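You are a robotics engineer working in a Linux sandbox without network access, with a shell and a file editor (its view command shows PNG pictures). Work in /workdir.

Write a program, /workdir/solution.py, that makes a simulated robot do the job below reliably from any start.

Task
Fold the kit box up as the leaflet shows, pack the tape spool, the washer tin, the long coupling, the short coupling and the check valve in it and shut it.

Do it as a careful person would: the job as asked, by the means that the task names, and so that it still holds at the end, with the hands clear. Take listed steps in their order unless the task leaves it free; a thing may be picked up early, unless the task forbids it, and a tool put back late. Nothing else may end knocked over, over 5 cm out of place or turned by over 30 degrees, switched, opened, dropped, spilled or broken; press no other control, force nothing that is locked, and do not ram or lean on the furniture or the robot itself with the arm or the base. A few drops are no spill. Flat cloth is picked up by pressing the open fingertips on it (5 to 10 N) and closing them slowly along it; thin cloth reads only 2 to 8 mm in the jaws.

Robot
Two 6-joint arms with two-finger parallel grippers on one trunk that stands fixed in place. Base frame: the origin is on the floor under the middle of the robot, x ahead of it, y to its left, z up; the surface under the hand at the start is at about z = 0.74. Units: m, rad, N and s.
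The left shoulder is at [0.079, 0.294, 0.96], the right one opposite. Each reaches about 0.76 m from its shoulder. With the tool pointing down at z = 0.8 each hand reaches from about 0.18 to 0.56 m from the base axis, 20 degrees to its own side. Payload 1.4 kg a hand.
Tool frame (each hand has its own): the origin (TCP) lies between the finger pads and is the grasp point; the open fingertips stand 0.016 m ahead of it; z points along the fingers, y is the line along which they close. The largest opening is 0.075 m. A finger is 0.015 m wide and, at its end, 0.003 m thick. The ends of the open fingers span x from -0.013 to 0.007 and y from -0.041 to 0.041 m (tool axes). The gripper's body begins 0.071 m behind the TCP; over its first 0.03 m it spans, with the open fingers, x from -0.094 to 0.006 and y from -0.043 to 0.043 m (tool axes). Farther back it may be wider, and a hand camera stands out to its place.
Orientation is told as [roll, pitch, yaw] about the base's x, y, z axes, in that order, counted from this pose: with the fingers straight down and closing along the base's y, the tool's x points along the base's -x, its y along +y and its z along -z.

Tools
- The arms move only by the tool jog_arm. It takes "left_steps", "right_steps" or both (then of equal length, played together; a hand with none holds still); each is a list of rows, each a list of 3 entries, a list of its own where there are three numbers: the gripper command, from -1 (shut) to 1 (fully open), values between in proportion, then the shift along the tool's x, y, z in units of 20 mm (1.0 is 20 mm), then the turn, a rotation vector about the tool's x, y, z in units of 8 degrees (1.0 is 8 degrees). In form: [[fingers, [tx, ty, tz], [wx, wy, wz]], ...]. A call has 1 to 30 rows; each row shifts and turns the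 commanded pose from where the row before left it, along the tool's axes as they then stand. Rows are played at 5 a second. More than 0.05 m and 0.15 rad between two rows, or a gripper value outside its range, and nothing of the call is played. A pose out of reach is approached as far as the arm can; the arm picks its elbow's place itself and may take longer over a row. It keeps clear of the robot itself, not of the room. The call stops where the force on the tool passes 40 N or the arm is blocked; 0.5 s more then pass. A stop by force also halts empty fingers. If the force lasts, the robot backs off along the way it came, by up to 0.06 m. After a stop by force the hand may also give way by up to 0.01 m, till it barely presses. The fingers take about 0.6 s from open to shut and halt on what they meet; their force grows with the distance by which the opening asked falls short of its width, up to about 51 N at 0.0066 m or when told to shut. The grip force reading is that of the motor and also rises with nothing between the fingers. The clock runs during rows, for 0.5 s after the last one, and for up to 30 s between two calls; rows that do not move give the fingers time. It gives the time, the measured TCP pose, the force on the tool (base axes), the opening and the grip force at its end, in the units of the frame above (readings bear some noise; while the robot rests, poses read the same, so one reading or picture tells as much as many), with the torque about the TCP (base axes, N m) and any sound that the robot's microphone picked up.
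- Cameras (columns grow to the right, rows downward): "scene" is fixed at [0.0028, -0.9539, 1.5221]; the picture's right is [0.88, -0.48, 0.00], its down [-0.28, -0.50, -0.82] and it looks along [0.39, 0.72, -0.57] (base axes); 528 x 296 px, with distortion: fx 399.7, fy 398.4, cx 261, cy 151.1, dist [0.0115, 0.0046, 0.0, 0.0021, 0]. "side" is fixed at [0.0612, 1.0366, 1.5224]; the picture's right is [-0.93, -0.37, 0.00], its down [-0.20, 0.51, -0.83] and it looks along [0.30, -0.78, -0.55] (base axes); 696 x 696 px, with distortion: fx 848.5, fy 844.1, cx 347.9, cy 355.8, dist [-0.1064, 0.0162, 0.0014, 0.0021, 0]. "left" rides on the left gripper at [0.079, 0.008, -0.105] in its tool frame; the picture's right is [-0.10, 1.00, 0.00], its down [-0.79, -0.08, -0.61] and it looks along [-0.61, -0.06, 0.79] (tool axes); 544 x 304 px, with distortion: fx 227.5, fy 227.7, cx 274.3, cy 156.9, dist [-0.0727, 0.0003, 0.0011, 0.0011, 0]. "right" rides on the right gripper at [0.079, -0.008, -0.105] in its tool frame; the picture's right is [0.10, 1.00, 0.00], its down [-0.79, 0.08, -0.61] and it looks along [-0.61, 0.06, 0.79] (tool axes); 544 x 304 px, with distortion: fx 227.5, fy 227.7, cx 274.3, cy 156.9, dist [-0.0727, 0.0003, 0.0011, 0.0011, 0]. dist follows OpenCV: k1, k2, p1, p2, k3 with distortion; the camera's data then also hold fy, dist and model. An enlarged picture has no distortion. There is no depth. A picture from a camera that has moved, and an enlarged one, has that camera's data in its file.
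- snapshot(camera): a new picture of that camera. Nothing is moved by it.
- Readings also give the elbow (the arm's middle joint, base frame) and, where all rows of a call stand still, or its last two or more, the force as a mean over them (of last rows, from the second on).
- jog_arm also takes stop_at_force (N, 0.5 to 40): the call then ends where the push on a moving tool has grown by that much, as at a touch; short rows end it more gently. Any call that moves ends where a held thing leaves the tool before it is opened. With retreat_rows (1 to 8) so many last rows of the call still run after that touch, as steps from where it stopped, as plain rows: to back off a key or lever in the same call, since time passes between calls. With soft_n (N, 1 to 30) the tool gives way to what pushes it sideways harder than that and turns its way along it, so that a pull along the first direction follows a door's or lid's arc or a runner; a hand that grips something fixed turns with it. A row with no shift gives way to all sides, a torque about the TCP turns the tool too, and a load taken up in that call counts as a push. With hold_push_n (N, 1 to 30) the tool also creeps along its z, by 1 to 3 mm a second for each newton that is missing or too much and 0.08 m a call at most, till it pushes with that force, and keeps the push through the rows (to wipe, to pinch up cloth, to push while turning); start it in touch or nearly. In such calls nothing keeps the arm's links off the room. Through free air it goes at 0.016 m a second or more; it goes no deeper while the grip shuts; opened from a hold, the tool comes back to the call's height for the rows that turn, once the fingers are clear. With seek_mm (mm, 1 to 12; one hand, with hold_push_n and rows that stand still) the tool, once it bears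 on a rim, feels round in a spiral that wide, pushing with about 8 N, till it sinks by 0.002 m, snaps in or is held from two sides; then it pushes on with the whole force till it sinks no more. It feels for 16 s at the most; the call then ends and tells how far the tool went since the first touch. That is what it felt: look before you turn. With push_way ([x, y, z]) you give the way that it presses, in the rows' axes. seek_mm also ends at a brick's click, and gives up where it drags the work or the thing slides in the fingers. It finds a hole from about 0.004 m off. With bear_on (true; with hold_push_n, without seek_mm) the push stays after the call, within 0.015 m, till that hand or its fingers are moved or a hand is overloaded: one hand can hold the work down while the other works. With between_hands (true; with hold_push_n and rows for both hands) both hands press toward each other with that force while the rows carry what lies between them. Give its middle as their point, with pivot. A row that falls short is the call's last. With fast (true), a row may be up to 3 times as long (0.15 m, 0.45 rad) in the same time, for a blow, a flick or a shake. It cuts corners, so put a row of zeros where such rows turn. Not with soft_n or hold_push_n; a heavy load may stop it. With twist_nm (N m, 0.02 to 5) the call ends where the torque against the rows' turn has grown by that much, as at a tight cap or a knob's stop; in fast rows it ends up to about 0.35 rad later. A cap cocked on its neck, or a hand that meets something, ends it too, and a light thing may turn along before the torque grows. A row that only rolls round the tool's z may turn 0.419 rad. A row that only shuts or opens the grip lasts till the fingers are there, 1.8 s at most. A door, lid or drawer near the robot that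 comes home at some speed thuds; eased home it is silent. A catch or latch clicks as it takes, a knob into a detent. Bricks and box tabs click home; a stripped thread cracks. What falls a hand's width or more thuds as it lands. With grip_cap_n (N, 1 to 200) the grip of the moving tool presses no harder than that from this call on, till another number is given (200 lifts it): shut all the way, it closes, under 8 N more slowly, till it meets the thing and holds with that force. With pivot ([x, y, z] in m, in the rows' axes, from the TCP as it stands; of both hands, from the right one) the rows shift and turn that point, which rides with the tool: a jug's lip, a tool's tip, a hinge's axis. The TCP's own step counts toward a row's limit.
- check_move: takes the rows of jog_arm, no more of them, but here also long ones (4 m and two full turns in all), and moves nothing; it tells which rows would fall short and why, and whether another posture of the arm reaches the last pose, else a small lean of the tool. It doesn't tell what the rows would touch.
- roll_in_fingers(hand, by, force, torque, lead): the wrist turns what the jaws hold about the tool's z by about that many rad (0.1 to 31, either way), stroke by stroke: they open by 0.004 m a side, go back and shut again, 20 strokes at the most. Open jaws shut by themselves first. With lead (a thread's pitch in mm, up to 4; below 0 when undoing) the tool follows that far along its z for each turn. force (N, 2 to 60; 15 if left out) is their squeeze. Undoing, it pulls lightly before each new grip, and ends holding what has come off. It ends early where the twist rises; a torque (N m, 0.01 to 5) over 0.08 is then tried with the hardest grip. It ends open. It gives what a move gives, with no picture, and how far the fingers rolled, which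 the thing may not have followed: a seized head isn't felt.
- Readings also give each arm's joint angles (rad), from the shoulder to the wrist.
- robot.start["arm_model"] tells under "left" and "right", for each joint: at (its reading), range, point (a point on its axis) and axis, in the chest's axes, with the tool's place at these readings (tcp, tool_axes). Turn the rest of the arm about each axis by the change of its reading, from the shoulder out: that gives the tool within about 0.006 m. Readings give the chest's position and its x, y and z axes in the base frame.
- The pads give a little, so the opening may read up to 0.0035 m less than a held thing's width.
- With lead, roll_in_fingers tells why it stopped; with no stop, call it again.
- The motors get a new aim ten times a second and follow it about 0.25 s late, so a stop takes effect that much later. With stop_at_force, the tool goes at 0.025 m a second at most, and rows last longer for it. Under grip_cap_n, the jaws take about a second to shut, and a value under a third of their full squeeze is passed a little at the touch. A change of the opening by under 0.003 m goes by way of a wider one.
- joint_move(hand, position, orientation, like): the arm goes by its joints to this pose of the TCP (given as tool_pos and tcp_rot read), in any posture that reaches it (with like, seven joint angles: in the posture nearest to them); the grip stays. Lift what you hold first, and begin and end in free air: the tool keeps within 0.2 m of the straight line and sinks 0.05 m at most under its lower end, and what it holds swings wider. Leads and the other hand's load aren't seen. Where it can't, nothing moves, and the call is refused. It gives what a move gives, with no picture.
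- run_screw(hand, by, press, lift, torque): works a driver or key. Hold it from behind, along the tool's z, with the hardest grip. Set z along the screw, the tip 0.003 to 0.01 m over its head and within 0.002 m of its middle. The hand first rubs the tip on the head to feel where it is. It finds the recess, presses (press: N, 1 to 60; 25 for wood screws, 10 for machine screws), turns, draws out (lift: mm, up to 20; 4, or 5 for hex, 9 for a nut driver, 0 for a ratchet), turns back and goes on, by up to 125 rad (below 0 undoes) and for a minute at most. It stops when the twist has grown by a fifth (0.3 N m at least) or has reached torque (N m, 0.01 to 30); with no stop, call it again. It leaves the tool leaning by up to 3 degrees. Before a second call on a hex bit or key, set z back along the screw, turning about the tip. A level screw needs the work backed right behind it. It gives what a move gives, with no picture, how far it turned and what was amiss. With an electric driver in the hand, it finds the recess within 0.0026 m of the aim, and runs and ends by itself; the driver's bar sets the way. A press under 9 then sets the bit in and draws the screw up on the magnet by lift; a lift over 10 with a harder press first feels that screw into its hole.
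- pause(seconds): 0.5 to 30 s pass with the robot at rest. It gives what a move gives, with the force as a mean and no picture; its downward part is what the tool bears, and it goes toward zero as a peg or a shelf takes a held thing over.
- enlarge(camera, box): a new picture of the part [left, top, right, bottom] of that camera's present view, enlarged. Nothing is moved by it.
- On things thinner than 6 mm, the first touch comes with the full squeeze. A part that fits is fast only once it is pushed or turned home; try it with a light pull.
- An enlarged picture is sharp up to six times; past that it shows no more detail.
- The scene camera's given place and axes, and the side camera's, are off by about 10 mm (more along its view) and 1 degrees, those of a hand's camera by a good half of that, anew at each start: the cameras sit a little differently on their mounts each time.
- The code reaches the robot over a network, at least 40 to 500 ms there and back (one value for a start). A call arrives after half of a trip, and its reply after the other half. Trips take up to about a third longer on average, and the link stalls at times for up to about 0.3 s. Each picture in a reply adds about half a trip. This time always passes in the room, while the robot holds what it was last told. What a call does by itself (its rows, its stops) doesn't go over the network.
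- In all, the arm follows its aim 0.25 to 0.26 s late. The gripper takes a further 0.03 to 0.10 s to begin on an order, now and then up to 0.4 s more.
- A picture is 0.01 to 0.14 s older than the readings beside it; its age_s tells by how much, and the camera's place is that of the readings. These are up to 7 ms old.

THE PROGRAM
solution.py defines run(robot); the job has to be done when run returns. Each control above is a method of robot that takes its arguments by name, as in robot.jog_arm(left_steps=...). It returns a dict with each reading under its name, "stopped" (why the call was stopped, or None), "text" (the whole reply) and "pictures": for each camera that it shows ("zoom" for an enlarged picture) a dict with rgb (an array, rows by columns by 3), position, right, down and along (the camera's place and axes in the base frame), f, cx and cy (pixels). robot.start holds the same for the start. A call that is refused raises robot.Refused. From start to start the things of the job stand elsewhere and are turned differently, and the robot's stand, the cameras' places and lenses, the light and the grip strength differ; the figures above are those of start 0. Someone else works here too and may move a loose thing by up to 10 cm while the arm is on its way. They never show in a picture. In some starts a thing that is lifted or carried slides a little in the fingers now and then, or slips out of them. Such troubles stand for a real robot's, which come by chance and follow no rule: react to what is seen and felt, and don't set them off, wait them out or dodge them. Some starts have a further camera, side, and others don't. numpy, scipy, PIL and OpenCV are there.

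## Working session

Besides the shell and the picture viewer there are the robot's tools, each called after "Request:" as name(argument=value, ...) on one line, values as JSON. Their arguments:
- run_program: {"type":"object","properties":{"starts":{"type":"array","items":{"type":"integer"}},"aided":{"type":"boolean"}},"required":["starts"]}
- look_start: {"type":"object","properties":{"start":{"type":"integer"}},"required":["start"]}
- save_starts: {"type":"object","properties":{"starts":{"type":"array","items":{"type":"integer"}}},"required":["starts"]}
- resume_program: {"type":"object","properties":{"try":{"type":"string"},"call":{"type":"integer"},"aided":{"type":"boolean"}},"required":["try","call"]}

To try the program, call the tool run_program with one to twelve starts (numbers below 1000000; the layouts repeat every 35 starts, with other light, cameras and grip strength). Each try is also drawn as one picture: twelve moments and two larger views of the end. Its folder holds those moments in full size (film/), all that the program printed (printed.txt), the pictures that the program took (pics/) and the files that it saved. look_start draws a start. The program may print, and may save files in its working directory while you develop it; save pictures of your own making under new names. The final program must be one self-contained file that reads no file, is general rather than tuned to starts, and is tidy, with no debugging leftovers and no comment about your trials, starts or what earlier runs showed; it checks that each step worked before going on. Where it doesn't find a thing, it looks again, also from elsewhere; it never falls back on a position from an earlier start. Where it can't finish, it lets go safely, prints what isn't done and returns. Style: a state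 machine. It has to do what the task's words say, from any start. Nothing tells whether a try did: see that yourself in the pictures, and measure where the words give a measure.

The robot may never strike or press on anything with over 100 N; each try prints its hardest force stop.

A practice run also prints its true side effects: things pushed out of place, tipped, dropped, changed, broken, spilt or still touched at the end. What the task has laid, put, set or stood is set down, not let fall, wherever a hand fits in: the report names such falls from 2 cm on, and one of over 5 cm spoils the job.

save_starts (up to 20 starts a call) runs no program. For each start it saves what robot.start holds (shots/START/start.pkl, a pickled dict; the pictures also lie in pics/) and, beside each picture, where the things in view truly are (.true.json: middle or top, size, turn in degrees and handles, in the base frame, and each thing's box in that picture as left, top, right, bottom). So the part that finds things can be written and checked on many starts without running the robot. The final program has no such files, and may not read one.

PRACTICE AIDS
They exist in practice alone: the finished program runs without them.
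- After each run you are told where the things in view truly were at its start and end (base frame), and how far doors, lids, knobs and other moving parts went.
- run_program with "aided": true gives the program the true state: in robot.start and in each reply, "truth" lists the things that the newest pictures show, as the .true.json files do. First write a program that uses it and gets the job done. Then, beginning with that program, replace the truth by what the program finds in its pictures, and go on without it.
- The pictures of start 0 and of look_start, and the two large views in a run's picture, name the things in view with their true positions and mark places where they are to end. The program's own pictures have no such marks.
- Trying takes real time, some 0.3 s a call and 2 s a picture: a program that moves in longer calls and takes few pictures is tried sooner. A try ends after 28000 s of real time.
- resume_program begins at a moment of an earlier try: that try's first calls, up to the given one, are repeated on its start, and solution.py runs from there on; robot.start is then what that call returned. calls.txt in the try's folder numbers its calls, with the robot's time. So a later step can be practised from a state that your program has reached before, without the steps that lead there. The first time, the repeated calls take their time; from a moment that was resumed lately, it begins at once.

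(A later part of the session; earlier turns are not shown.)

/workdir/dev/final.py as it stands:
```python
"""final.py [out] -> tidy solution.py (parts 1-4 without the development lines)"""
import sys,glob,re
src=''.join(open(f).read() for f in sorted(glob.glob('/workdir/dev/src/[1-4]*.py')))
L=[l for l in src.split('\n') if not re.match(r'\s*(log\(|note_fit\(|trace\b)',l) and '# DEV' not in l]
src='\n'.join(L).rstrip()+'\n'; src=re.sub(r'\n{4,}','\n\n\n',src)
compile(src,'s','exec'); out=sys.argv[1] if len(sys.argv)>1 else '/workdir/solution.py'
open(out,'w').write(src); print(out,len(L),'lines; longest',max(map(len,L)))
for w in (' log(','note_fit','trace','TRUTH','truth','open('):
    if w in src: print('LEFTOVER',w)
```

```bash
cd /workdir && sed -n '330,$p' dev/src/3_job.py
```

```text
                                force=-push * UP, **details)

        driver, inward, push = self.driver, np.r_[inward, 0], 20
        shift = self.pinch_shifts.get(edge, 0)
        clearance = 3.3 + inward[0] + shift
        sign, margin = np.sign(attitude(yaw)[:, 1] @ inward), clearance + 0.5 - 2 * inward[0]
        driver.travel(arm, by_outer(60, opening=opening))
        self.glance(arm)
        driver.go(arm, by_outer(22), by_outer(12))
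        for attempt in range(3):
            driver.go(arm, by_outer(8))
            driver.settle(arm)
            driver.go(arm, *[by_outer(-share, force=-share * push * UP) for share in (0, 0.5, 1)], stride=4)
            landing = self.felt(arm, outer(opening)) - (*edge, 0)
            log('  table', self.felt(arm, outer(opening)))
            miss = landing @ inward + clearance
            if -2.5 < miss < 6 or attempt == 2:
                break
            driver.go(arm, by_outer(0), stride=4)
            margin += np.clip(miss, -4, 6)
        if landing[2] < -9:
            self.table_edge = max(self.table_edge, self.box.world((*edge, 0))[0] + 20)
            raise Setback("the finger has missed the table")
        driver.go(arm, *[by_outer(-1, 6 * share - 5, opening - min(15, 30 * share), force=-push * UP,
                                  force_at=(0, sign * (80 * min(share, 0.75) - 33), TIP[2]),
                                  opening=opening - 30 * share) for share in np.arange(1, 10) / 9], grip=16)
        gap, bitten = arm.gap, arm.squeeze > 5
        pivot = self.felt(arm, inner(gap))
        trace = [(round(arm.gap), round(arm.squeeze))]
        for tilt in range(3, 39, 7):
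            driver.go(arm, by_inner(tilt, gap, push=push, opening=0), twist=0.04, grip=16 + tilt % 2 * 0.3)
            trace.append((round(arm.gap), round(arm.squeeze)))
            held = arm.squeeze > 3 and arm.gap > 20
            if not held:
                break
            pivot, gap = pivot - inward * (gap - arm.gap), arm.gap
        log('  pinch', edge, held, trace)
        if tilt < 15:       # the finger began too far off to keep its bite, or else on top of the card
            self.pinch_shifts[edge] = (shift + (-2 if bitten else 3) + 6) % 14 - 6
        driver.go(arm, by_inner(tilt, gap, push=10, opening=gap + 5), by_inner(tilt, gap + 5, push=4),
                  by_inner(tilt, gap + 5, 10, opening=gap + 15), by_inner(10, gap, 70))
        return held

    def push_over(self, arm, name, along, radius, axes, presses):
        """Push a started panel upright with the shut fingers, then press it over.

        Each press is a list of (angle, force). The panel springs back by about 60 degrees.
        """
        def at_edge(angle, effort=1):
            cos, sin = cos_sin(angle)
            rise = max(0, 30 - angle / 3)
            overlap = np.interp(angle, (first, 80), (min(12, width * cos_sin(first)[1] - 2), width - radius))
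            push = effort * (2.7 + angle / 70) / cos_sin(90 - angle - rise)[0]
            return self.box.aim(hinge + width * (UP * sin - inward * cos) - UP * overlap - 3 * inward, axes, pad,
                                force=push * (np.array([inward, UP]).T @ cos_sin(rise)) + extra * inward)

        def at_face(angle, radius, push=0.0):
            cos, sin = cos_sin(angle)
            normal = inward * sin + UP * cos
            return self.box.aim(hinge + radius * (UP * sin - inward * cos) - CARD / 2 * normal, axes, pad,
                                force=push * normal, opening=0)

        def outside(height):
            return self.box.aim(hinge - inward * (width * cos_sin(first)[0] + 65 - width) + UP * height, axes, opening=0)

        def bearing():
            way = self.felt(arm, pad) - hinge
            return np.degrees(np.arctan2(way[2], -way @ inward)), np.hypot(way[2], way @ inward)

        driver, (_, point, axis), first = self.driver, HINGES[name], min(self.box.angles[name], 75)
        width = WALL if name in SIDES else FLAP
        hinge, inward = np.r_[point + along * np.abs(axis), CARD / 2], np.cross(np.r_[axis, 0], UP)
        pad = TIP[0], 3 * np.sign(attitude(*axes)[:, 1] @ inward), TIP[2]
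        extra = 0       # the force that the joints' friction has been found to take
        driver.travel(arm, outside(85))
        driver.go(arm, outside(max(2, width * cos_sin(first)[1] - 12)))
        driver.settle(arm)
        if first < 70:
            driver.go(arm, at_edge(first, 0), at_edge(first, 0.5), at_edge(first), at_edge(first + 5, 1.2),
                      *map(at_edge, np.arange(first + 15, 75, 15)), stride=5)
            for extra in (0, 1.2, 2.4, 3.6, 4.8):
                driver.go(arm, at_edge(80), stride=8)
                log('  raised', name, bearing())
                if bearing()[0] > (72 if name in WINGS else 62):
                    break
            if not 60 < bearing()[0] < 120:
                driver.go(arm, outside(85))
                return
        for number, press in enumerate(presses):
            if number:
                driver.go(arm, at_face(60, 80), at_face(60, radius))
                driver.settle(arm)
            driver.go(arm, *[at_face(angle, radius, push + extra * (angle < 145))
                             for angle, push in press + press[-1:]], stride=10)
            angle, reach = bearing()
            log('  pressed', name, angle, reach)
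            if reach > width + 8:       # the fingers have slipped over the edge
                driver.go(arm, Aim(arm.tool, arm.wrench / 3), Aim(arm.tool), at_face(120, 100))
                return
            driver.go(arm, *[at_face(angle, radius - back, push) for angle, back, push in (
                (160, 0, 4), (130, 3, 2), (105, 5, 1), (90, 5, 0), (70, 5, 0)) if angle <= press[-1][0]],
                at_face(70, 90), stride=8)
            radius = min(radius + np.clip(width - 10 - reach, -6, 6) / 2, width - 4)

    def fold_ear(self, arm, name):
        """Grip an ear from above and bend it well past square, twice.

        The back wall would jam under an ear that sticks out, so a back ear is then held by its
        corner, where the fingers let it come nearer to the side wall.
        """
        def aim(angle, height=0, outward=0, **details):
            return self.on_panel(pose((sx * outward, 0, height)) @ fold(name, 87, angle),
                                 (sx * (HALF_X + level), sy * (73 + radius)), (-sx, 0), (0, sx * sy), lean, **details)

        driver, (_, sx, sy) = self.driver, name
        lean, radius, first, outward = (15, 36, -15, 5) if sx == FAR else (0, 27, 14, 20)
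        level, last = 27.5, 150
        if self.box.angles[name] > 20:
            first, outward = self.box.angles[name], 0
        while first < 26 and arm.leeway(aim(first, 55, outward)) < 0.03:
            first, outward = first + 3, outward + 1
        driver.travel(arm, aim(first, 55, outward, opening=72))
        driver.go(arm, aim(first, 0, outward))
        driver.go(arm, aim(first, 0, outward / 2, opening=30), *[aim(first, opening=0)] * 4, grip=30)
        driver.go(arm, *[aim(angle) for angle in (*range(25, 146, 15), last, 130, 110, 90) if angle > first])
        if sy > 0:
            driver.go(arm, aim(80), *[aim(80, opening=20)] * 3)
            lean, radius, level = 3, 40 + 2 * sx, 38
            last = next((angle for angle in (168, 164, 160) if arm.leeway(aim(angle)) > 0.08), 156)
            driver.go(arm, aim(80), *[aim(80, opening=0)] * 6)
        driver.go(arm, *map(aim, (110, 130, 145, last)))
        log('  ear gap', arm.gap, last)
        self.require_card(arm, "ear")
        self.box.angles[name] = rest = 0.53 * last
        driver.go(arm, *map(aim, np.linspace(last, rest, 8)[1:]), *[aim(rest, opening=35)] * 3,
                  aim(rest, 55), grip=FULL_GRIP)

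    def roll_front_wall(self):
        """Raise the front wall, roll the inner wall over the ears and squeeze its tabs home."""
        def aim(y, z, tilt=0, opening=0, force=(0, 0), **details):
            return self.box.aim((-30, y, z), (0, 22, tilt), (3, opening / 2, TIP[2]), force=(0, *force),
                                opening=opening, **details)

        def astride(y, z, tilt=0, opening=0, force=(0, 0), **details):
            return self.box.aim((-30, y, z), (0, 22, tilt), (3, 0, TIP[2]), force=(0, *force),
                                opening=opening, **details)

        def raising(angle, tilt, push=2):
            (cos, sin), (cos_tilt, sin_tilt) = cos_sin(angle), cos_sin(tilt)
            return aim(-HALF_Y - 106 * cos - 20 * sin_tilt - 6 * cos_tilt,
                       CARD / 2 + 106 * sin - 20 * cos_tilt + 6 * sin_tilt, tilt,
                       force=(push * (sin + cos / 2), 0.7 * push * cos))

        def rolling(angle, opening):
            cos, sin = cos_sin(angle)
            return aim(-HALF_Y + 30 * sin - 2 * cos, 53 + 30 * cos + 2 * sin, 0, opening,
                       (4.5 * cos + 1, -4.5 * sin))

        driver, arm, first = self.driver, self.front, self.box.angles["front"]
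        driver.travel(arm, aim(-205, 90, -30))
        driver.go(arm, aim(-205, 60, -35), aim(-195, 22, -35), raising(first, -35, 0))
        driver.go(arm, raising(first + 8, -35), raising(45, -32), raising(60, -25), raising(75, -12),
                  raising(90, 0), stride=10)
        driver.go(arm, rolling(0, 0), rolling(30, 20), rolling(60, 55), stride=10)
        driver.go(arm, rolling(90, 60), stride=7)
        driver.clicks = 0
        driver.go(arm, *[aim(-47, 38, 0, 60, (1.5, -8))] * 2, *[aim(-47, 36, 0, 38, (1.5, -8))] * 2, stride=7)
        driver.go(arm, *[aim(-52, 14, 0, 28, (2, -9))] * 3, stride=7)
        for height, grip in ((14, 20), (29, 30), (22, 30), (29, 30)):
            driver.go(arm, *[astride(-73, 14, force=(2, -2))] * 6, stride=7, grip=FULL_GRIP)
            log('  squeezed', arm.gap, driver.clicks, self.felt(arm))
            if height > 14:
                driver.go(arm, *[astride(-72, 14, 0, 12, (2, 0))] * 2, *[astride(-72, height, 0, 12, (2, 2))] * 2,
                          stride=7)
            driver.go(arm, *[astride(-73, height, force=(2, 0))] * 5, grip=grip)
            log('  regrip', arm.gap, self.felt(arm))
            for tilt in (6, 12, 18, 24):    # tilting the grip drags the inner wall down
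                driver.go(arm, astride(-73 - 10 * cos_sin(tilt)[1], height, tilt, force=(0, -8),
                                       torque=(grip * (height - 46) / 1000, 0, 0)), twist=0.05)
                log('  seat', arm.gap, driver.clicks)
                if driver.clicks >= 2:
                    break
            driver.go(arm, astride(-73, height, force=(2, -2)), twist=0.05)
            if driver.clicks:
                break
            driver.go(arm, *[astride(-72, height, 0, 14, (2, 0))] * 2, astride(-72, 14, 0, 14, (2, -6)), stride=7)
        driver.go(arm, astride(-70, height, 0, 20), astride(-66, height, 0, 35), astride(-66, 95, 0, 35),
                  grip=FULL_GRIP)

    def press_wall_top(self):
        def aim(height, push=0):
            return self.box.aim((0, -70, height), (80, 5), force=(0, 0, -push), opening=0)

        self.driver.travel(self.front, aim(90))
        self.driver.go(self.front, aim(60))
        self.driver.go(self.front, aim(54, 10), aim(53, 20), aim(53, 20), stride=5)
        self.driver.go(self.front, aim(54, 5), aim(56), aim(90))

    def raise_lid(self):
        """Lift the lid over the box until its flap hangs above the front wall."""
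        def aim(y, z, tilt=0, force=(0, 0), **details):
            return self.box.aim((0, y, z), (0, 10, tilt), force=(0, *force), **details)

        def lifting(angle, tilt, push=1.2):
            (cos, sin), (cos_tilt, sin_tilt) = cos_sin(angle), cos_sin(tilt)
            return aim(HALF_Y + 195 * cos - 22 * sin_tilt + 8 * cos_tilt,
                       CARD / 2 + 195 * sin - 22 * cos_tilt - 8 * sin_tilt, tilt,
                       (-push * (sin + cos / 2), 0.7 * push * cos))

        def lowering(angle):
            cos, sin = cos_sin(angle)
            return aim(HALF_Y - 105 * sin + 4 * cos, 52.5 + 105 * cos + 2 * sin, min(25, angle + 5),
                       (-2 * cos, -2 * sin))

        driver, front, rear, first = self.driver, self.front, self.rear, self.box.angles["back"]
        driver.travel(rear, aim(335, 150, 45, opening=0))
        upright = [lifting(75, 12), lifting(90, 0), lowering(0), lowering(10)]
        backing = [aim(-100, 42, -35, opening=0), aim(-83, 38, -35)]
        if self.box.lid_angle < 60:
            driver.travel(front, aim(-73, 100, opening=30))
            driver.go(front, aim(-73, 30))
            driver.go(front, *[aim(-73, 30, opening=0)] * 4, aim(-73, 30, force=(0, -10)))
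            self.require_card(front, "front wall", 3)
            driver.go(rear, aim(320, 55, 50), lifting(first, 50, 0))
            driver.go(rear, lifting(first + 8, 48), lifting(45, 35), lifting(60, 25), *upright, stride=15)
            driver.go(front, aim(-73, 30), *[aim(-73, 30, opening=30)] * 3, aim(-75, 68), aim(-115, 68, -30),
                      *backing)
        else:
            driver.travel(front, aim(-125, 68, -35, opening=0))
            driver.go(front, *backing)
            driver.go(rear, lifting(50, 25, 0), *upright, stride=15)
        driver.go(rear, *map(lowering, (25, 40, 50, 62)))

    def tuck_flap(self):
        """Push the flap in behind the front wall and shut the lid.

        The rear hand straddles the lid's crease: one finger backs the box, the other sets how
        far the lid stands open.
        """
        def at_flap(y, z, push=0, press=0, tilt=-22):
            return box.aim((0, y, z), (0, 10, tilt), flap_tip, force=(0, push, -press), opening=0)

        def at_back(y, z, tilt=34, push=0, press=0):
            return box.aim((0, y, z), (0, 10, tilt), back_tip, force=(0, -push, -press),
                           torque=(0.066 * press, 0, 0), opening=FULL_OPENING)

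        def slope():
            """How steeply the lid stands open under the rear hand's upper finger."""
            _, y, z = self.felt(rear, np.multiply(back_tip, (1, -1, 1))) - self.felt(rear, back_tip) * (0, 1, 0)
            return np.degrees(np.arctan2(z - 55.4, -y - 3))

        def depth():
            """How far the front fingertips are inside the front wall's inner face."""
            return self.felt(front, flap_tip)[1] - self.felt(rear, back_tip)[1] + 148

        driver, box, front, rear = self.driver, self.box, self.front, self.rear
        flap_tip, back_tip = (TIP[0], 3, TIP[2]), (TIP[0], FULL_OPENING / 2, TIP[2])
        driver.go(front, at_flap(-118, 46, tilt=-32), at_flap(-123, 128, tilt=-32), at_flap(-62, 132, tilt=-32))
        driver.go(front, at_flap(-62, 114, tilt=-32), at_flap(-66, 100, 0.3, 1, -32), stride=8)
        driver.go(rear, box.aim((0, 0, 135), (0, 10, 25)), at_back(95, 110), at_back(92, 60), at_back(88, 40))
        driver.settle(rear)
        driver.go(rear, at_back(82, 40, press=1))
        driver.go(front, at_flap(-62, 114), at_flap(-64, 135), at_flap(-120, 125))
        for extra in (3, 6, 9):
            driver.move({front: [at_flap(-112, 68 + 2 * extra)], rear: [at_back(82, 40, 34 + extra, press=1)]})
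            driver.settle(front)
            log('  before tuck', slope(), self.felt(front, flap_tip), self.felt(rear, back_tip))
            driver.photograph(front)  # DEV
            for y, z, push in ((-90, 67, 0.5), (-82, 63, 1.5), (-72, 61, 2.5), (-64, 61, 3), (-58, 61, 3.5),
                               (-56, 61, 4.5), (-56, 61, 5.5)):
                driver.move({front: [at_flap(y, z + extra, push)], rear: [at_back(81, 40, 34 + extra, push, 2)]}, 6)
                log('  tuck', round(slope()), round(depth()), self.felt(front, flap_tip).round(), self.felt(rear, back_tip).round())
                if depth() > 7:
                    break
            if depth() > 4:
                break
        else:
            raise Setback("the flap won't go in")
        driver.photograph(front)  # DEV
        y, squeeze = min(y, -59), min(push, 4)
        for share in np.arange(1, 12) / 5:      # the squeeze eases, since its friction holds the lid up
            height, tilt = 40 - 10 * min(share, 1), 34 - 14 * min(share, 1)
            push = np.interp(share, (1, 1.9), (squeeze, 0))
            driver.move({front: [at_flap(y, 56 - 6 * share, push, 1)],
                         rear: [at_back(81, height, tilt, push, 2 + 7.5 * share)]}, 6, 0.03)
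            log('  down', round(slope()), round(depth()), self.felt(front, flap_tip).round(), self.felt(rear, back_tip).round())
            if slope() < 9:
                break
        if slope() > 18:
            raise Setback("the lid won't go down")
        driver.photograph(front)  # DEV
        driver.move({front: [at_flap(-72, 62)], rear: [at_back(83, height, tilt, 0, 4)]}, 6)
        driver.go(front, at_flap(-88, 68), at_flap(-80, 105), at_flap(-52, 100), at_flap(-52, 85))
        driver.move({front: [at_flap(-54, 54, 0, 6)], rear: [at_back(95, 70)]}, 10)
        driver.go(front, at_flap(-54, 54, 0, 9), stride=10)
        log('  pressed', self.felt(front, flap_tip))
        driver.go(front, at_flap(-54, 56), at_flap(-54, 80), at_flap(-100, 160), stride=10)
        driver.go(rear, at_back(170, 170))


# ---------------------------------------------------------------- moving the parts

class Packer(Folder):
    """The hand movements that pick up and set down the parts."""

    def room(self, aim, opening, part):
        """How far the hand stays from the table, the raised panels and the other parts."""
        hulls = hand_hulls(opening)
        points = apply(aim.tool, np.vstack([np.linspace(first, second, 6) for hull in hulls
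                                            for first, second in itertools.combinations(hull, 2)]))
        gaps = [3 * apply(aim.tool, hulls[-1])[:, 2].min()]
        for other in self.parts:
            if other is not part and other.place is not None:
                aside = np.linalg.norm(points[:, :2] - other.place, axis=1) - other.extent
                gaps.append(np.maximum(aside, points[:, 2] - other.height).min())
        edges = self.box.edges()
        gaps.append(cKDTree(points).query(edges[edges[:, 2] > 25])[0].min(initial=np.inf) - 4)
        return min(gaps)

    def choose_attitude(self, arm, part, place, opening, heading=None):
        """The best (yaw, lean) to hold the part at a place, or None if it is out of reach."""
        outward = np.degrees(np.arctan2(*(place - arm.points[0, :2])[::-1]))
        turns = range(-100, 101, 20) if heading is None else [
            wrap(heading + turn - outward) for turn in (0, 90, 180, 270, -20, 20, 160, 200)]
        options = []
        for turn, lean in itertools.product(turns, (-5, 5, 14, 22, 30, 36, 42)):
            if place[0] > 520 and (lean < 20 or abs(turn) > 60):
                continue
            grasp = Grasp(place, part.grip_height, outward + turn, lean)
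            leeway = min(arm.leeway(grasp.aim(opening=opening)), arm.leeway(grasp.hover(opening)))
            if leeway > 0.03:
                along = 0 if heading is None else abs(cos_sin(outward + turn - heading)[1])
                options.append((min(self.room(grasp.aim(), opening, part), 10) + 30 * min(leeway, 0.15)
                                - abs(turn) / 50 - abs(lean - 14) / 12 - 6 * along, grasp))
        return max(options, key=lambda option: option[0])[1] if options else None

    def pull_closer(self, arm, part):
        """Draw in a part that is too far off to grasp, with the shut fingers laid on its far rim."""
        def aim(beyond, lift, press=0):
            return Frame().aim(np.r_[part.place, part.height + lift] + beyond * way,
                               (outward - 90 * arm.side, 0, -tilt * arm.side), (-5, 0, TIP[2]),
                               force=-press * (UP + way / 2), opening=0)

        driver, expected, way = self.driver, part.place, np.r_[part.place - arm.points[0, :2], 0]
        outward, distance = np.degrees(np.arctan2(way[1], way[0])), np.linalg.norm(way)
        way, stroke = way / distance, np.clip(distance - 625, 35, 90)
        for overlap, tilt in itertools.product((11, 6, 1, -4, -9), (46, 52, 58)):
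            rim = part.extent + overlap
            if arm.leeway(aim(rim + 4, -3)) > 0.02:
                break
        else:
            part.lose()
            raise Setback(f"the {part.name} is out of reach")
        driver.travel(arm, aim(-50, 50))
        if not self.see_close(arm, part) or np.linalg.norm(part.place - expected) > 4:
            return
        driver.go(arm, aim(-20, 20), aim(rim, 14))
        driver.settle(arm)
        driver.go(arm, aim(rim, -3), aim(rim - 4, -3, 2), stride=5)
        log('  pull', tilt, rim, apply(arm.tool, TIP))
        driver.go(arm, aim(rim - stroke, -3, 2), stride=5)
        log('  pulled', apply(arm.tool, TIP))
        driver.go(arm, aim(rim - stroke, 20), aim(-stroke, 70))
        part.place = part.place - stroke * way[:2]

    def see_close(self, arm, part):
        """Take a part's place from a close view; returns whether it was about where expected."""
        picture = self.driver.photograph(arm)
        patch = Patch(picture, part.place)
        score, place = patch.match(part, part.heading, 25) if patch.in_view else (0, None)
        log('  close-up', part.name, round(score, 2), place)
        if score < part.match_to_confirm:
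            part.lose()
            self.note_parts([picture], [part])
            return False
        part.place, part.sure, part.misses = place, True, []
        return True

    def approach(self, part):
        """Hover over a part with open fingers and see it from there; returns arm and grasp."""
        for _ in range(8):
            if not self.find_lost_parts():
                break
            arm = self.driver.arms[int(part.place[1] < 0)]
            self.go_home(self.driver.other(arm))
            opening = min(FULL_OPENING, 2 * part.extent + 24)
            grasp = self.choose_attitude(arm, part, part.place, opening, part.heading)
            if grasp is None:
                self.pull_closer(arm, part)
                continue
            self.driver.travel(arm, grasp.hover(opening))
            if self.see_close(arm, part) and np.linalg.norm(part.place - grasp.place) < 10:
                grasp.place = part.place
                return arm, grasp
        if part.tries and part.misses and self.is_inside(part, part.misses[0][0], -25):
            part.place, part.packed = part.misses[0][0], True
            raise Setback(f"the {part.name} went into the box, but can't be made out there")
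        raise Setback(f"the {part.name} can't be made out")

    def pick(self, arm, part, grasp):
        self.driver.go(arm, grasp.aim(part.height + 6), stride=15)
        self.driver.go(arm, grasp.aim(8), grasp.aim(3), stride=10)
        self.driver.settle(arm)
        self.driver.go(arm, grasp.aim(), *[grasp.aim(opening=0)] * 6, grip=25)
        log('  grip', part.name, arm.gap, arm.squeeze)
        if not 1.1 * part.radius < arm.gap < 2 * part.extent + 8:
            self.driver.go(arm, *[grasp.aim(opening=2 * part.extent + 20)] * 3, grasp.hover(), grip=FULL_GRIP)
            raise Setback(f"the {part.name} isn't in the fingers")

    def transfer(self, part, choose_place):
        """Pick a part up and set it down at the (x, y, z) that choose_place(part, arm) gives."""
        driver = self.driver
        arm, source = self.approach(part)
        *place, floor = choose_place(part, arm)
        goal = self.choose_attitude(arm, part, np.array(place), 2 * part.radius + 14)
        if goal is None:
            raise Setback(f"there is no way to set the {part.name} down")
        goal.height += floor
        stages = [Grasp(source.place + share * (goal.place - source.place), source.height,
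                        *(source.axes + share * (goal.axes - source.axes))) for share in np.linspace(0, 1, 13)]
        self.pick(arm, part, source)
        part.place = None
        lifts = driver.lifts([stage.aim().tool for stage in stages], arm.gap).clip(18)
        try:
            driver.go(arm, *[Aim(clear_of_trunk(stage.aim(lift).tool)) for stage, lift in zip(stages, lifts)],
                      carrying=True, stride=25)
            driver.go(arm, goal.aim(18), stride=12, carrying=True)
            driver.settle(arm)
            for lift in (11, 5, 0):         # a part that has slid in the fingers touches down early
                driver.go(arm, goal.aim(lift, force=-2 * UP * (not lift)), stride=6)
                if arm.load[2] > 15:
                    break
        except Setback:
            part.place = apply(arm.tool, TIP)[:2]
            raise
        part.place, part.packed = goal.place, floor > 0
        if part.heading is not None:
            part.heading += goal.axes[0] - source.axes[0]
        lift = max(0, apply(arm.tool, TIP)[2] - goal.height - 2)
        driver.go(arm, goal.aim(lift), *[goal.aim(lift, opening=arm.gap + 14)] * 3, goal.aim(max(lifts[-1], 60)),
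                  grip=FULL_GRIP)

    def missing_inside(self):
        """The parts that neither hand's camera sees in the box."""
        missing = self.parts
        for arm in (self.rear, self.front):
            if missing:
                frame = Frame(self.box.x, self.box.y, 0, arm.side)
                self.go_home(self.driver.other(arm))
                self.driver.travel(arm, frame.aim((0, 0, 0), (-95, -5, -10), 125 * UP, opening=FULL_OPENING))
                picture = self.driver.photograph(arm)
                missing = [part for part in missing if not self.shows_inside(picture, part)]
        return missing

    def shows_inside(self, picture, part):
        """Whether the part's place looks more like the part than like bare card."""
        patch = Patch(picture, part.place)
        log('  inside', part.name, patch.in_view and round(patch.match(part, part.heading, 15)[0], 2))
        return patch.in_view and patch.match(part, part.heading, 15)[0] > -0.3

    def distance_to_others(self, part, place):
        return min(np.linalg.norm(other.place - place) - other.extent - part.extent
                   for other in self.parts if other is not part)

    def parking_place(self, part, arm):
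        places = [np.array([x, y * arm.side]) for y in (385, 420, 455)
                  for x in np.arange(max(300, self.table_edge + 60), 520, 20)]
        return *max(places, key=lambda place: min(self.distance_to_others(part, place), 55)
                    - np.linalg.norm(place - part.place) / 20), 0

    def packing_place(self, part, arm):
        shifts = sorted(itertools.product(range(-120, 121, 4), range(-80, 81, 4)), key=np.linalg.norm)
        for spot in np.add(shifts, part.slot):
            place = self.box.world((*spot, CARD))
            if self.is_inside(part, place[:2], 2) and self.distance_to_others(part, place[:2]) > 6:
                return place
        raise Setback(f"there is no room for the {part.name}")

    def is_inside(self, part, place, margin=0):
        return (np.abs(self.box.local((*place, 0))[:2] - (0, 2)) + part.extent + margin < (78, 58)).all()

    def is_in_the_way(self, part):
        edges = self.box.edges()
        return (not part.sure or (part.place[0] < 680 and abs(part.place[1]) < 355)
                or np.linalg.norm(edges[:, :2] - part.place, axis=1).min() < 50)


class Grasp:
    """A place and attitude (yaw, lean) of the fingertips at a part."""

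    def __init__(self, place, height, *axes):
        self.place, self.height, self.axes = place, height, np.array(axes, float)

    def aim(self, lift=0, **details):
        """The aim `lift` higher; an outstretched hand draws back as it rises."""
        back = np.array(cos_sin(self.axes[0])) * lift * np.clip(self.axes[1] - 25, 0, 15) / 30
        return Frame().aim((*(self.place - back), self.height + lift), self.axes, **details)

    def hover(self, opening=None):
        return self.aim(85, opening=opening)
```

```bash
cd /workdir && cat dev/src/4_states.py
```

```text
# ---------------------------------------------------------------- the job

# Presses, as (angle, force) on the way. The ears resist the side walls until they have bent.
FIRST_WALL_PRESS = [(90, 4), (110, 4), (125, 6), (140, 7), (150, 10), (160, 16), (160, 24)]
WALL_PRESS = [(90, 1.5), (110, 3), (125, 5), (140, 7), (150, 10), (160, 16), (160, 24)]
WING_PRESS = [(90, 4), (110, 4.5), (125, 5.5), (140, 6), (170, 7), (170, 10)]
FLAP_PRESS = [(90, 4), (105, 4.5)]       # leaves the flap springy enough to hold the lid shut
STARTED = 19                            # the angle from which a fingertip can raise a panel
ROLLED = dict(front=90, top=85, inner=95)
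UNROLLED = [dict(front=50, top=0, inner=0), dict(front=52, top=56, inner=61)]
SHUT = dict(back=88, lid=93, flap=87)
SPRUNG_OPEN = [dict(back=50, lid=5, flap=55), dict(back=55, lid=45, flap=55), dict(back=88, lid=55, flap=55)]


class State(enum.Enum):
    """The steps of the job in their order, each with the tries that it may take."""

    SURVEY = "finding the box and the parts", 3
    CLEAR = "clearing room to fold", 16
    CREASE_SIDES = "creasing the side walls", 20
    FOLD_SIDES = "standing the side walls up", 9
    FOLD_EARS = "folding the ears in", 6
    CREASE_FRONT = "creasing the front wall", 5
    ROLL_FRONT = "rolling the front wall over", 4
    CREASE_LID = "creasing the lid's wings and flap", 26
    FOLD_LID = "standing the lid's wings and flap up", 6
    CREASE_BACK = "creasing the back wall", 8
    PACK = "packing the parts", 18
    CHECK = "checking the contents", 5
    SHUT = "shutting the lid", 5
    PRESS_HOME = "pressing the front wall home", 3
    DONE = "", 0


class Job(Packer):
    """The state machine. Each state's method does one piece of work and names the next state."""

    def __init__(self, robot):
        super().__init__(robot)
        self.tries = dict.fromkeys(State, 0)
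        self.disturbed = False

    def on_survey(self):
        self.survey()
        return State.CLEAR

    def on_clear(self):
        if not self.find_lost_parts():
            raise Setback("a part is nowhere to be seen")
        in_the_way = [part for part in self.parts if self.is_in_the_way(part)]
        if in_the_way:
            self.transfer(max(in_the_way, key=lambda part: abs(part.place[1]) - part.place[0]), self.parking_place)
            return State.CLEAR
        self.look()
        return State.CREASE_SIDES

    def crease_and_look(self, name, *pinch):
        expected = 0.65 * self.box.angles[name] + 15
        self.unsure = {name: (0, expected + 15)}
        if self.crease(*pinch):
            self.box.angles[name] = expected
        self.look()

    def on_crease_sides(self):
        if self.box.angles["side", NEAR] < STARTED:
            self.bring(-125, least_x=max(378, self.table_edge + 154), tolerance=22)
            self.crease_and_look(("side", NEAR), self.front, (-142.2, 0), (1, 0), 90, 8, 73)
        elif self.box.angles["side", FAR] < STARTED:
            self.bring(-120, most_x=412)
            self.crease_and_look(("side", FAR), self.front, (142.2, -20), (-1, 0), 90, 8, 73)
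        else:
            return State.FOLD_SIDES
        return State.CREASE_SIDES

    def on_fold_sides(self):
        low = [name for name in SIDES if self.box.angles[name] < 85]
        if not low:
            return State.FOLD_EARS
        if min(self.box.angles[name] for name in low) < 10:
            return State.CREASE_SIDES
        self.bring(-110, least_x=374, tolerance=28)
        with self.holding_down(self.rear, (-10, 58), 21):
            for name in low:
                self.unsure |= {name: (0, 110)} | {ear: (-50, 30) for ear in EARS if ear[1] == name[1]}
                fresh, far = self.box.angles[name] < 70, name[1] == FAR
                presses = [FIRST_WALL_PRESS] * int(fresh) + [WALL_PRESS] * (2 if far or not fresh else 1)
                self.push_over(self.front, name, -50, 42 if far else 38, (90, 5, 3 * far), presses)
                self.box.angles[name] = 88
        self.look()
        return State.FOLD_SIDES

    def on_fold_ears(self):
        least = {-1: 55, 1: 89 - 3 * self.tries[State.FOLD_EARS]}
        out = [name for name in EARS if self.box.angles[name] < least[name[2]]]
        if not out:
            return State.CREASE_FRONT
        self.bring(-10)
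        for sy, arm in ((-1, self.front), (1, self.rear)):
            if any(name[2] == sy for name in out):
                self.go_home(arm)
                with self.holding_down(self.driver.other(arm), (0, -112 * sy), 13):
                    for name in out:
                        if name[2] == sy:
                            self.unsure[name] = -50, 90
                            self.fold_ear(arm, name)
        self.look()
        return State.FOLD_EARS

    def on_crease_front(self):
        if self.box.angles["front"] > 14:
            return State.ROLL_FRONT
        self.bring(-25, tolerance=35)
        self.unsure = {"front": (0, 45)}
        self.carry_by_wall(self.usual_place(-40), tipping=55)
        self.box.angles["front"] = 21
        self.look()
        return State.CREASE_FRONT

    def on_roll_front(self):
        self.bring(-40)
        self.unsure = {"front": (10, 100)}
        self.mishaps = [*UNROLLED, ROLLED]
        with self.holding_down(self.rear, (-10, 45), 20):
            self.roll_front_wall()
        self.box.angles.update(ROLLED)
        self.look()
        if self.box.angles["front"] < 80:
            raise Setback("the front wall has sprung back")
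        self.press_wall_top()
        return State.CREASE_LID

    def on_crease_lid(self):
        if self.box.angles["wing", NEAR] < STARTED:
            self.bring(-40, least_x=max(372, self.table_edge + 146), tolerance=25)
            self.crease_and_look(("wing", NEAR), self.rear, (-130, 214), (1, 0), -90, 0, 65)
        elif self.box.angles["wing", FAR] < STARTED:
            self.bring(-40, tolerance=25)
            self.crease_and_look(("wing", FAR), self.rear, (130, 214), (-1, 0), -90, 12, 65)
        elif self.box.angles["flap"] < STARTED:
            self.bring(-40, tolerance=25)
            self.crease_and_look("flap", self.rear, (15, 313.3), (0, -1), 0, 0, 65)
        else:
            return State.FOLD_LID
        return State.CREASE_LID

    def on_fold_lid(self):
        low = [name for name in LID_RIMS if self.box.angles[name] < (46 if name == "flap" else 87)]
        if not low:
            return State.CREASE_BACK
        if min(self.box.angles[name] for name in low) < 10:
            return State.CREASE_LID
        self.bring(-40, tolerance=25)
        with self.holding_down(self.front, (0, 142), 21):
            for name in low:
                self.unsure[name] = 0, 110
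                if name == "flap":
                    self.push_over(self.rear, name, 0, 30, (0, 10), [FLAP_PRESS])
                else:
                    self.push_over(self.rear, name, 219, 30, (-90, 22), [WING_PRESS])
                self.box.angles[name] = 56 if name == "flap" else 93
        self.look()
        return State.FOLD_LID

    def on_crease_back(self):
        if self.box.angles["front"] < 75:
            return State.ROLL_FRONT
        if self.box.angles["back"] > 7:
            self.press_wall_top()       # a grip on the front wall loosens its tabs
            return State.PACK
        self.bring(-25, tolerance=25)
        self.unsure = {"back": (0, 40)}
        self.mishaps = UNROLLED
        self.carry_by_wall(self.usual_place(-35), tipping=-54)
        self.box.angles["back"] = 17
        self.look()
        return State.CREASE_BACK

    def on_pack(self):
        waiting = [part for part in self.parts if not part.packed]
        if not waiting:
            return State.CHECK
        part = min(waiting, key=lambda part: part.tries // 3)
        part.tries += 1
        self.transfer(part, self.packing_place)
        return State.PACK

    def on_check(self):
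        if not all(part.packed for part in self.parts):
            return State.PACK
        for part in self.missing_inside():
            try:
                self.approach(part)
            except Setback as setback:
                print(f"While checking the contents: {setback}.")
            part.packed = part.place is not None and self.is_inside(part, part.place, -25)
        self.look()
        return State.SHUT if all(part.packed for part in self.parts) else State.PACK

    def on_shut(self):
        if self.box.lid_angle > 170:
            return State.PRESS_HOME
        if self.box.lid_angle < 100:
            self.bring(-45, tolerance=25)
        self.unsure = {"lid": (0, 95), "back": (0, 95)}
        self.mishaps = [*SPRUNG_OPEN, SHUT]
        self.raise_lid()
        self.tuck_flap()
        self.box.angles.update(SHUT)
        self.look()
        if self.box.lid_angle < 170:
            raise Setback("the lid has sprung open")
        return State.PRESS_HOME

    def on_press_home(self):
        self.unsure = {"lid": (0, 95), "back": (0, 95)}
        self.mishaps = SPRUNG_OPEN
        self.press_wall_top()
        self.look()
        return State.DONE if self.box.lid_angle > 170 else State.SHUT

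    def let_go(self):
        """Stop pressing, set down what a hand holds, open the fingers and lift both hands."""
        def insist(arm, aims):
            for attempt in range(6):
                arm.relax()
                with contextlib.suppress(Setback):
                    return self.driver.go(arm, *aims(attempt), stride=12, grip=FULL_GRIP)

        def raised(tool, attempt):
            upright = (0.5, 0, 1)[attempt % 3]
            way = upright * UP - (1 - upright) * tool[:3, 2]
            return Aim(clear_of_trunk(pose(max(0, 110 - tool[2, 3]) * way) @ tool))

        for arm in self.driver.arms:
            insist(arm, lambda _: [Aim(arm.tool)])
        for arm in self.driver.arms:
            if arm.gap > 14 and arm.squeeze > 8 and not arm.opening:
                insist(arm, lambda _: [Aim(pose(min(0, 6 - apply(arm.tool, TIP)[2]) * UP) @ arm.tool)])
            opening = min(FULL_OPENING, arm.gap + 20 * (arm.gap > 1))
            insist(arm, lambda _: [Aim(arm.tool, opening=opening)] * 3)
            insist(arm, lambda attempt: [raised(arm.tool, attempt)])

    def step(self, state):
        """Run one state; after a setback, let go, stay in it and begin with a look."""
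        try:
            if self.disturbed:
                self.look()
                self.disturbed = False
            return getattr(self, "on_" + state.name.lower())()
        except Setback as setback:
            print(f"While {state.value[0]}: {setback}.")
        self.let_go()
        self.disturbed = state is not State.SURVEY
        return state

    def work(self, state=State.SURVEY):
        while self.tries[state] < state.value[1]:
            self.tries[state] += 1
            state = self.step(state)
        with contextlib.suppress(Setback):
            for arm in self.driver.arms:
                self.go_home(arm)
        left = list(State)[list(State).index(state):-1]
        print("Not done: " + "; ".join(step.value[0] for step in left) + "." if left
              else "The box is folded, packed and shut.")


def run(robot):
    Job(robot).work()
```

```bash
cd /workdir && python dev/dry.py 10:190 2>&1 | tail -3; python dev/final.py && wc solution.py && python -m pyflakes solution.py; grep -n "log(\|DEV\|note_fit\|trace\|open(" solution.py; sed -n 1,40p solution.py; grep -n "Refused" -B6 -A6 solution.py; cp solution.py dev/final_v1.py
```

```text
pulled washer tin [680.6 225.6]
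The box is folded, packed and shut.
  sim s 1315 {'SURVEY': 96, 'CLEAR': 59, 'CREASE_SI': 159, 'FOLD_SIDE': 92, 'FOLD_EARS': 187, 'CREASE_FR': 28, 'ROLL_FRON': 64, 'CREASE_LI': 201, 'FOLD_LID': 93, 'CREASE_BA': 43, 'PACK': 174, 'CHECK': 15, 'SHUT': 87, 'PRESS_HOM': 17} real 31
/workdir/solution.py 2141 lines; longest 121
  2140  12231 105964 solution.py
623:        grey = pixels[np.abs(np.log(redness / self.tint)) < 0.24]
941:    return np.log(np.float32(rgb) + 15) @ np.float32([[0.35, 1], [0.35, 0], [0, -1]])
1060:        shades = np.log(picture.overhead(picture.rgb, xs, ys, 0) + 10) @ [[0, -2], [1, 4], [0, -2]]
"""Fold the kit box, pack the five parts in it and shut it.

Lengths are in mm, angles in degrees unless they belong to joints, forces in N.
World axes are those of the robot's base, with z = 0 on the table top.
"""
import contextlib
import copy
import enum
import itertools
import re

import cv2
import numpy as np
from scipy.ndimage import map_coordinates
from scipy.spatial import cKDTree
from scipy.spatial.distance import cdist
from scipy.spatial.transform import Rotation

TABLE_HEIGHT = 740.0
UP = np.array([0.0, 0.0, 1.0])


class Setback(Exception):
    """A step went wrong; it may be tried again."""


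# ---------------------------------------------------------------- geometry

def cos_sin(angle):
    return np.cos(np.radians(angle)), np.sin(np.radians(angle))


def wrap(angle):
    return (angle + 180) % 360 - 180


def rotation(vector):
    """Rotation matrix of a rotation vector in radians."""
    return cv2.Rodrigues(np.asarray(vector, float))[0]

340-    def other(self, arm):
341-        return self.arms[arm is self.arms[0]]
342-
343-    def call(self, control, **arguments):
344-        try:
345-            reply = getattr(self.robot, control)(**arguments)
346:        except self.robot.Refused as refusal:
347-            raise Setback(f"{control} was refused: {refusal}") from None
348-        self.clicks += sum(line.count("click") for line in reply["text"].split("\n")
349-                           if "heard" in line)
350-        return reply
351-
352-    def move(self, ways, stride=20, twist=None, grip=None, carrying=False):
python3.13: No module named pyflakes
```

Request:
run_program(starts=[20,21,22,23,24,25,26,27,28,29,30,31])

```text
start 20: the program ran to its end; ended at 1665 s after 641 calls; force stops 0; side effects: none; picture: runs/084_start20/film.png
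truly, at the start (base frame, m): kit box middle [0.349, -0.207, 0.741], turned -36.0 degrees; tape spool middle [0.628, 0.238, 0.748], turned -155.0 degrees; kit box inside top [0.35, -0.206, 0.743], turned -36.0 degrees; washer tin middle [0.449, 0.191, 0.75], turned 57.0 degrees; long coupling middle [0.47, -0.466, 0.761], turned 125.0 degrees; short coupling middle [0.244, -0.456, 0.754], turned 103.0 degrees; check valve middle [0.548, -0.258, 0.752], turned -39.0 degrees; kit box front wall middle [0.289, -0.29, 0.741], turned to -0.0 degrees (shut 90.0, open 0.0); kit box wall top middle [0.272, -0.314, 0.741], turned to -0.0 degrees (shut 90.0, open 0.0); kit box inner wall middle [0.256, -0.337, 0.741], turned to -0.0 degrees (shut 90.0, open 0.0); kit box left front ear middle [0.194, -0.222, 0.741], turned to -0.0 degrees (shut 90.0, open 0.0); kit box right front ear middle [0.384, -0.359, 0.741], turned to -0.0 degrees (shut 90.0, open 0.0); kit box left side middle [0.254, -0.139, 0.741], turned to -0.0 degrees (shut 90.0, open 0.0); kit box right side middle [0.444, -0.276, 0.741], turned to 0.0 degrees (shut 90.0, open 0.0); kit box back wall middle [0.409, -0.124, 0.741], turned to -0.0 degrees (shut 90.0, open 0.0); kit box left back ear middle [0.314, -0.056, 0.741], turned to 0.0 degrees (shut 90.0, open 0.0)
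truly, at the end (base frame, m): kit box middle [0.392, -0.043, 0.741], turned 1.0 degrees; tape spool middle [0.349, -0.061, 0.751], turned -156.0 degrees; kit box inside top [0.392, -0.041, 0.743], turned 1.0 degrees; washer tin middle [0.433, -0.065, 0.753], turned 15.0 degrees; long coupling middle [0.384, -0.014, 0.764], turned 171.0 degrees; short coupling middle [0.439, -0.011, 0.757], turned -100.0 degrees; check valve middle [0.338, -0.007, 0.755], turned 62.0 degrees; kit box wall top middle [0.393, -0.116, 0.793], turned to 84.6 degrees (shut 90.0, open 0.0); kit box left front ear middle [0.331, -0.117, 0.767], turned to 89.6 degrees (shut 90.0, open 0.0); kit box front wall middle [0.393, -0.12, 0.767], turned to 89.5 degrees (shut 90.0, open 0.0); kit box inner wall middle [0.393, -0.113, 0.768], turned to 94.9 degrees (shut 90.0, open 0.0); kit box lid flap middle [0.393, -0.108, 0.766], turned to 84.7 degrees (shut 90.0, open 0.0); kit box right front ear middle [0.455, -0.116, 0.767], turned to 89.6 degrees (shut 90.0, open 0.0); kit box left side middle [0.301, -0.044, 0.767], turned to 90.2 degrees (shut 90.0, open 0.0); kit box lid middle [0.392, -0.036, 0.79], turned to 94.7 degrees (shut 90.0, open 0.0); kit box left lid wing middle [0.306, -0.039, 0.77], turned to 92.1 degrees (shut 90.0, open 0.0)
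truly, parts that move: kit box front wall turns from 90 (shut) to 0 (open) degrees: -0 at the start, -0.1 to 90.8 on the way, 89.5 at the end; kit box wall top turns from 90 (shut) to 0 (open) degrees: -0 at the start, -0 to 97.9 on the way, 84.6 at the end; kit box inner wall turns from 90 (shut) to 0 (open) degrees: -0 at the start, -0 to 110.4 on the way, 94.9 at the end; kit box left front ear turns from 90 (shut) to 0 (open) degrees: -0 at the start, -78.8 to 150.2 on the way, 89.6 at the end; kit box right front ear turns from 90 (shut) to 0 (open) degrees: -0 at the start, -77.8 to 149.8 on the way, 89.6 at the end; kit box left side turns from 90 (shut) to 0 (open) degrees: -0 at the start, -0 to 161.7 on the way, 90.2 at the end; kit box right side turns from 90 (shut) to 0 (open) degrees: 0 at the start, 0 to 160.9 on the way, 90.3 at the end; kit box back wall turns from 90 (shut) to 0 (open) degrees: -0 at the start, -1.6 to 90.5 on the way, 87.7 at the end
While packing the parts: the tape spool isn't in the fingers.
The box is folded, packed and shut.

start 21: the program ran to its end; ended at 1606 s after 670 calls; force stops 0; side effects: none; picture: runs/084_start21/film.png
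truly, at the start (base frame, m): kit box middle [0.478, -0.137, 0.741], turned -11.0 degrees; tape spool middle [0.509, 0.287, 0.748], turned 147.0 degrees; kit box inside top [0.478, -0.136, 0.743], turned -11.0 degrees; washer tin middle [0.396, 0.252, 0.75], turned -59.0 degrees; long coupling middle [0.468, -0.447, 0.761], turned 115.0 degrees; short coupling middle [0.493, -0.526, 0.754], turned 163.0 degrees; check valve middle [0.558, -0.357, 0.752], turned 168.0 degrees; kit box left front ear middle [0.343, -0.215, 0.741], turned to -0.0 degrees (shut 90.0, open 0.0); kit box inner wall middle [0.447, -0.294, 0.741], turned to -0.0 degrees (shut 90.0, open 0.0); kit box wall top middle [0.452, -0.266, 0.741], turned to -0.0 degrees (shut 90.0, open 0.0); kit box front wall middle [0.458, -0.238, 0.741], turned to -0.0 degrees (shut 90.0, open 0.0); kit box left side middle [0.363, -0.115, 0.741], turned to 0.0 degrees (shut 90.0, open 0.0); kit box right front ear middle [0.572, -0.261, 0.741], turned to -0.0 degrees (shut 90.0, open 0.0); kit box left back ear middle [0.383, -0.015, 0.741], turned to 0.0 degrees (shut 90.0, open 0.0); kit box right side middle [0.592, -0.16, 0.741], turned to 0.0 degrees (shut 90.0, open 0.0); kit box back wall middle [0.497, -0.037, 0.741], turned to -0.0 degrees (shut 90.0, open 0.0)
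truly, at the end (base frame, m): kit box middle [0.387, -0.048, 0.741], turned 1.0 degrees; kit box inside top [0.387, -0.046, 0.743], turned 1.0 degrees; long coupling middle [0.38, -0.022, 0.764], turned 159.0 degrees; short coupling middle [0.433, -0.017, 0.757], turned -89.0 degrees; check valve middle [0.334, -0.011, 0.755], turned -79.0 degrees; kit box wall top middle [0.388, -0.121, 0.793], turned to 84.2 degrees (shut 90.0, open 0.0); kit box left front ear middle [0.326, -0.122, 0.767], turned to 89.6 degrees (shut 90.0, open 0.0); kit box front wall middle [0.388, -0.124, 0.767], turned to 89.5 degrees (shut 90.0, open 0.0); kit box inner wall middle [0.388, -0.117, 0.768], turned to 95.4 degrees (shut 90.0, open 0.0); kit box lid flap middle [0.388, -0.113, 0.765], turned to 84.5 degrees (shut 90.0, open 0.0); kit box right front ear middle [0.45, -0.12, 0.767], turned to 89.6 degrees (shut 90.0, open 0.0); kit box left side middle [0.296, -0.049, 0.767], turned to 90.2 degrees (shut 90.0, open 0.0); kit box lid middle [0.387, -0.04, 0.789], turned to 94.7 degrees (shut 90.0, open 0.0); kit box left lid wing middle [0.301, -0.044, 0.77], turned to 91.6 degrees (shut 90.0, open 0.0); kit box left back ear middle [0.323, 0.025, 0.767], turned to 89.5 degrees (shut 90.0, open 0.0); kit box back wall middle [0.386, 0.03, 0.767], turned to 87.7 degrees (shut 90.0, open 0.0)
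truly, parts that move: kit box left front ear turns from 90 (shut) to 0 (open) degrees: -0 at the start, -78.8 to 149.7 on the way, 89.6 at the end; kit box inner wall turns from 90 (shut) to 0 (open) degrees: -0 at the start, -0 to 110.1 on the way, 95.4 at the end; kit box wall top turns from 90 (shut) to 0 (open) degrees: -0 at the start, -0 to 97.6 on the way, 84.2 at the end; kit box front wall turns from 90 (shut) to 0 (open) degrees: -0 at the start, -0.1 to 91.3 on the way, 89.5 at the end; kit box left side turns from 90 (shut) to 0 (open) degrees: 0 at the start, 0 to 161.3 on the way, 90.2 at the end; kit box right front ear turns from 90 (shut) to 0 (open) degrees: -0 at the start, -61 to 148.7 on the way, 89.6 at the end; kit box left back ear turns from 90 (shut) to 0 (open) degrees: 0 at the start, -78.8 to 167.3 on the way, 89.5 at the end; kit box right side turns from 90 (shut) to 0 (open) degrees: 0 at the start, 0 to 156.5 on the way, 90.1 at the end
The box is folded, packed and shut.

start 22: the program ran to its end; ended at 1849 s after 705 calls; force stops 0; side effects: none; picture: runs/084_start22/film.png
truly, at the start (base frame, m): kit box middle [0.489, -0.102, 0.741], turned 14.0 degrees; tape spool middle [0.295, 0.233, 0.748], turned -162.0 degrees; kit box inside top [0.489, -0.101, 0.743], turned 14.0 degrees; washer tin middle [0.414, 0.44, 0.75], turned -148.0 degrees; long coupling middle [0.414, -0.415, 0.761], turned -24.0 degrees; short coupling middle [0.304, -0.25, 0.754], turned 175.0 degrees; check valve middle [0.539, -0.318, 0.752], turned -4.0 degrees; kit box left side middle [0.375, -0.131, 0.741], turned to 0.0 degrees (shut 90.0, open 0.0); kit box left lid wing middle [0.336, 0.068, 0.741], turned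 to 0.0 degrees (shut 90.0, open 0.0); kit box left back ear middle [0.351, -0.032, 0.741], turned to 0.0 degrees (shut 90.0, open 0.0); kit box left front ear middle [0.401, -0.23, 0.741], turned to -0.0 degrees (shut 90.0, open 0.0); kit box lid middle [0.44, 0.091, 0.741], turned to 0.0 degrees (shut 90.0, open 0.0); kit box back wall middle [0.464, -0.003, 0.741], turned to -0.0 degrees (shut 90.0, open 0.0); kit box lid flap middle [0.418, 0.181, 0.741], turned to 0.0 degrees (shut 90.0, open 0.0); kit box front wall middle [0.514, -0.201, 0.741], turned to -0.0 degrees (shut 90.0, open 0.0); kit box wall top middle [0.521, -0.229, 0.741], turned to -0.0 degrees (shut 90.0, open 0.0)
truly, at the end (base frame, m): kit box middle [0.392, -0.043, 0.741], turned 1.0 degrees; tape spool middle [0.351, -0.067, 0.751], turned -58.0 degrees; kit box inside top [0.392, -0.041, 0.743], turned 1.0 degrees; washer tin middle [0.436, -0.067, 0.753], turned 128.0 degrees; long coupling middle [0.388, -0.017, 0.764], turned 18.0 degrees; short coupling middle [0.441, -0.009, 0.757], turned -134.0 degrees; check valve middle [0.344, -0.011, 0.755], turned 49.0 degrees; kit box wall top middle [0.394, -0.117, 0.793], turned to 84.5 degrees (shut 90.0, open 0.0); kit box left front ear middle [0.332, -0.118, 0.767], turned to 89.6 degrees (shut 90.0, open 0.0); kit box front wall middle [0.394, -0.12, 0.767], turned to 89.5 degrees (shut 90.0, open 0.0); kit box inner wall middle [0.394, -0.113, 0.768], turned to 95.0 degrees (shut 90.0, open 0.0); kit box lid flap middle [0.393, -0.108, 0.765], turned to 84.5 degrees (shut 90.0, open 0.0); kit box right front ear middle [0.456, -0.115, 0.767], turned to 89.6 degrees (shut 90.0, open 0.0); kit box left side middle [0.301, -0.045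, 0.767], turned to 90.4 degrees (shut 90.0, open 0.0); kit box lid middle [0.392, -0.036, 0.789], turned to 94.8 degrees (shut 90.0, open 0.0); kit box left lid wing middle [0.306, -0.04, 0.77], turned to 92.7 degrees (shut 90.0, open 0.0)
truly, parts that move: kit box left side turns from 90 (shut) to 0 (open) degrees: 0 at the start, 0 to 161.6 on the way, 90.4 at the end; kit box left lid wing turns from 90 (shut) to 0 (open) degrees: 0 at the start, 0 to 172 on the way, 92.7 at the end; kit box left back ear turns from 90 (shut) to 0 (open) degrees: 0 at the start, -78.8 to 167.1 on the way, 89.5 at the end; kit box left front ear turns from 90 (shut) to 0 (open) degrees: -0 at the start, -78.8 to 148.2 on the way, 89.6 at the end; kit box lid turns from 90 (shut) to 0 (open) degrees: 0 at the start, -1.1 to 95 on the way, 94.8 at the end; kit box back wall turns from 90 (shut) to 0 (open) degrees: -0 at the start, -1.5 to 90.5 on the way, 87.7 at the end; kit box lid flap turns from 90 (shut) to 0 (open) degrees: 0 at the start, 0 to 116.3 on the way, 84.5 at the end; kit box front wall turns from 90 (shut) to 0 (open) degrees: -0 at the start, -0.1 to 90.8 on the way, 89.5 at the end
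While packing the parts: the check valve isn't in the fingers.
While packing the parts: the check valve is out of reach.
While packing the parts: the check valve is out of reach.
While packing the parts: the check valve is out of reach.
The box is folded, packed and shut.

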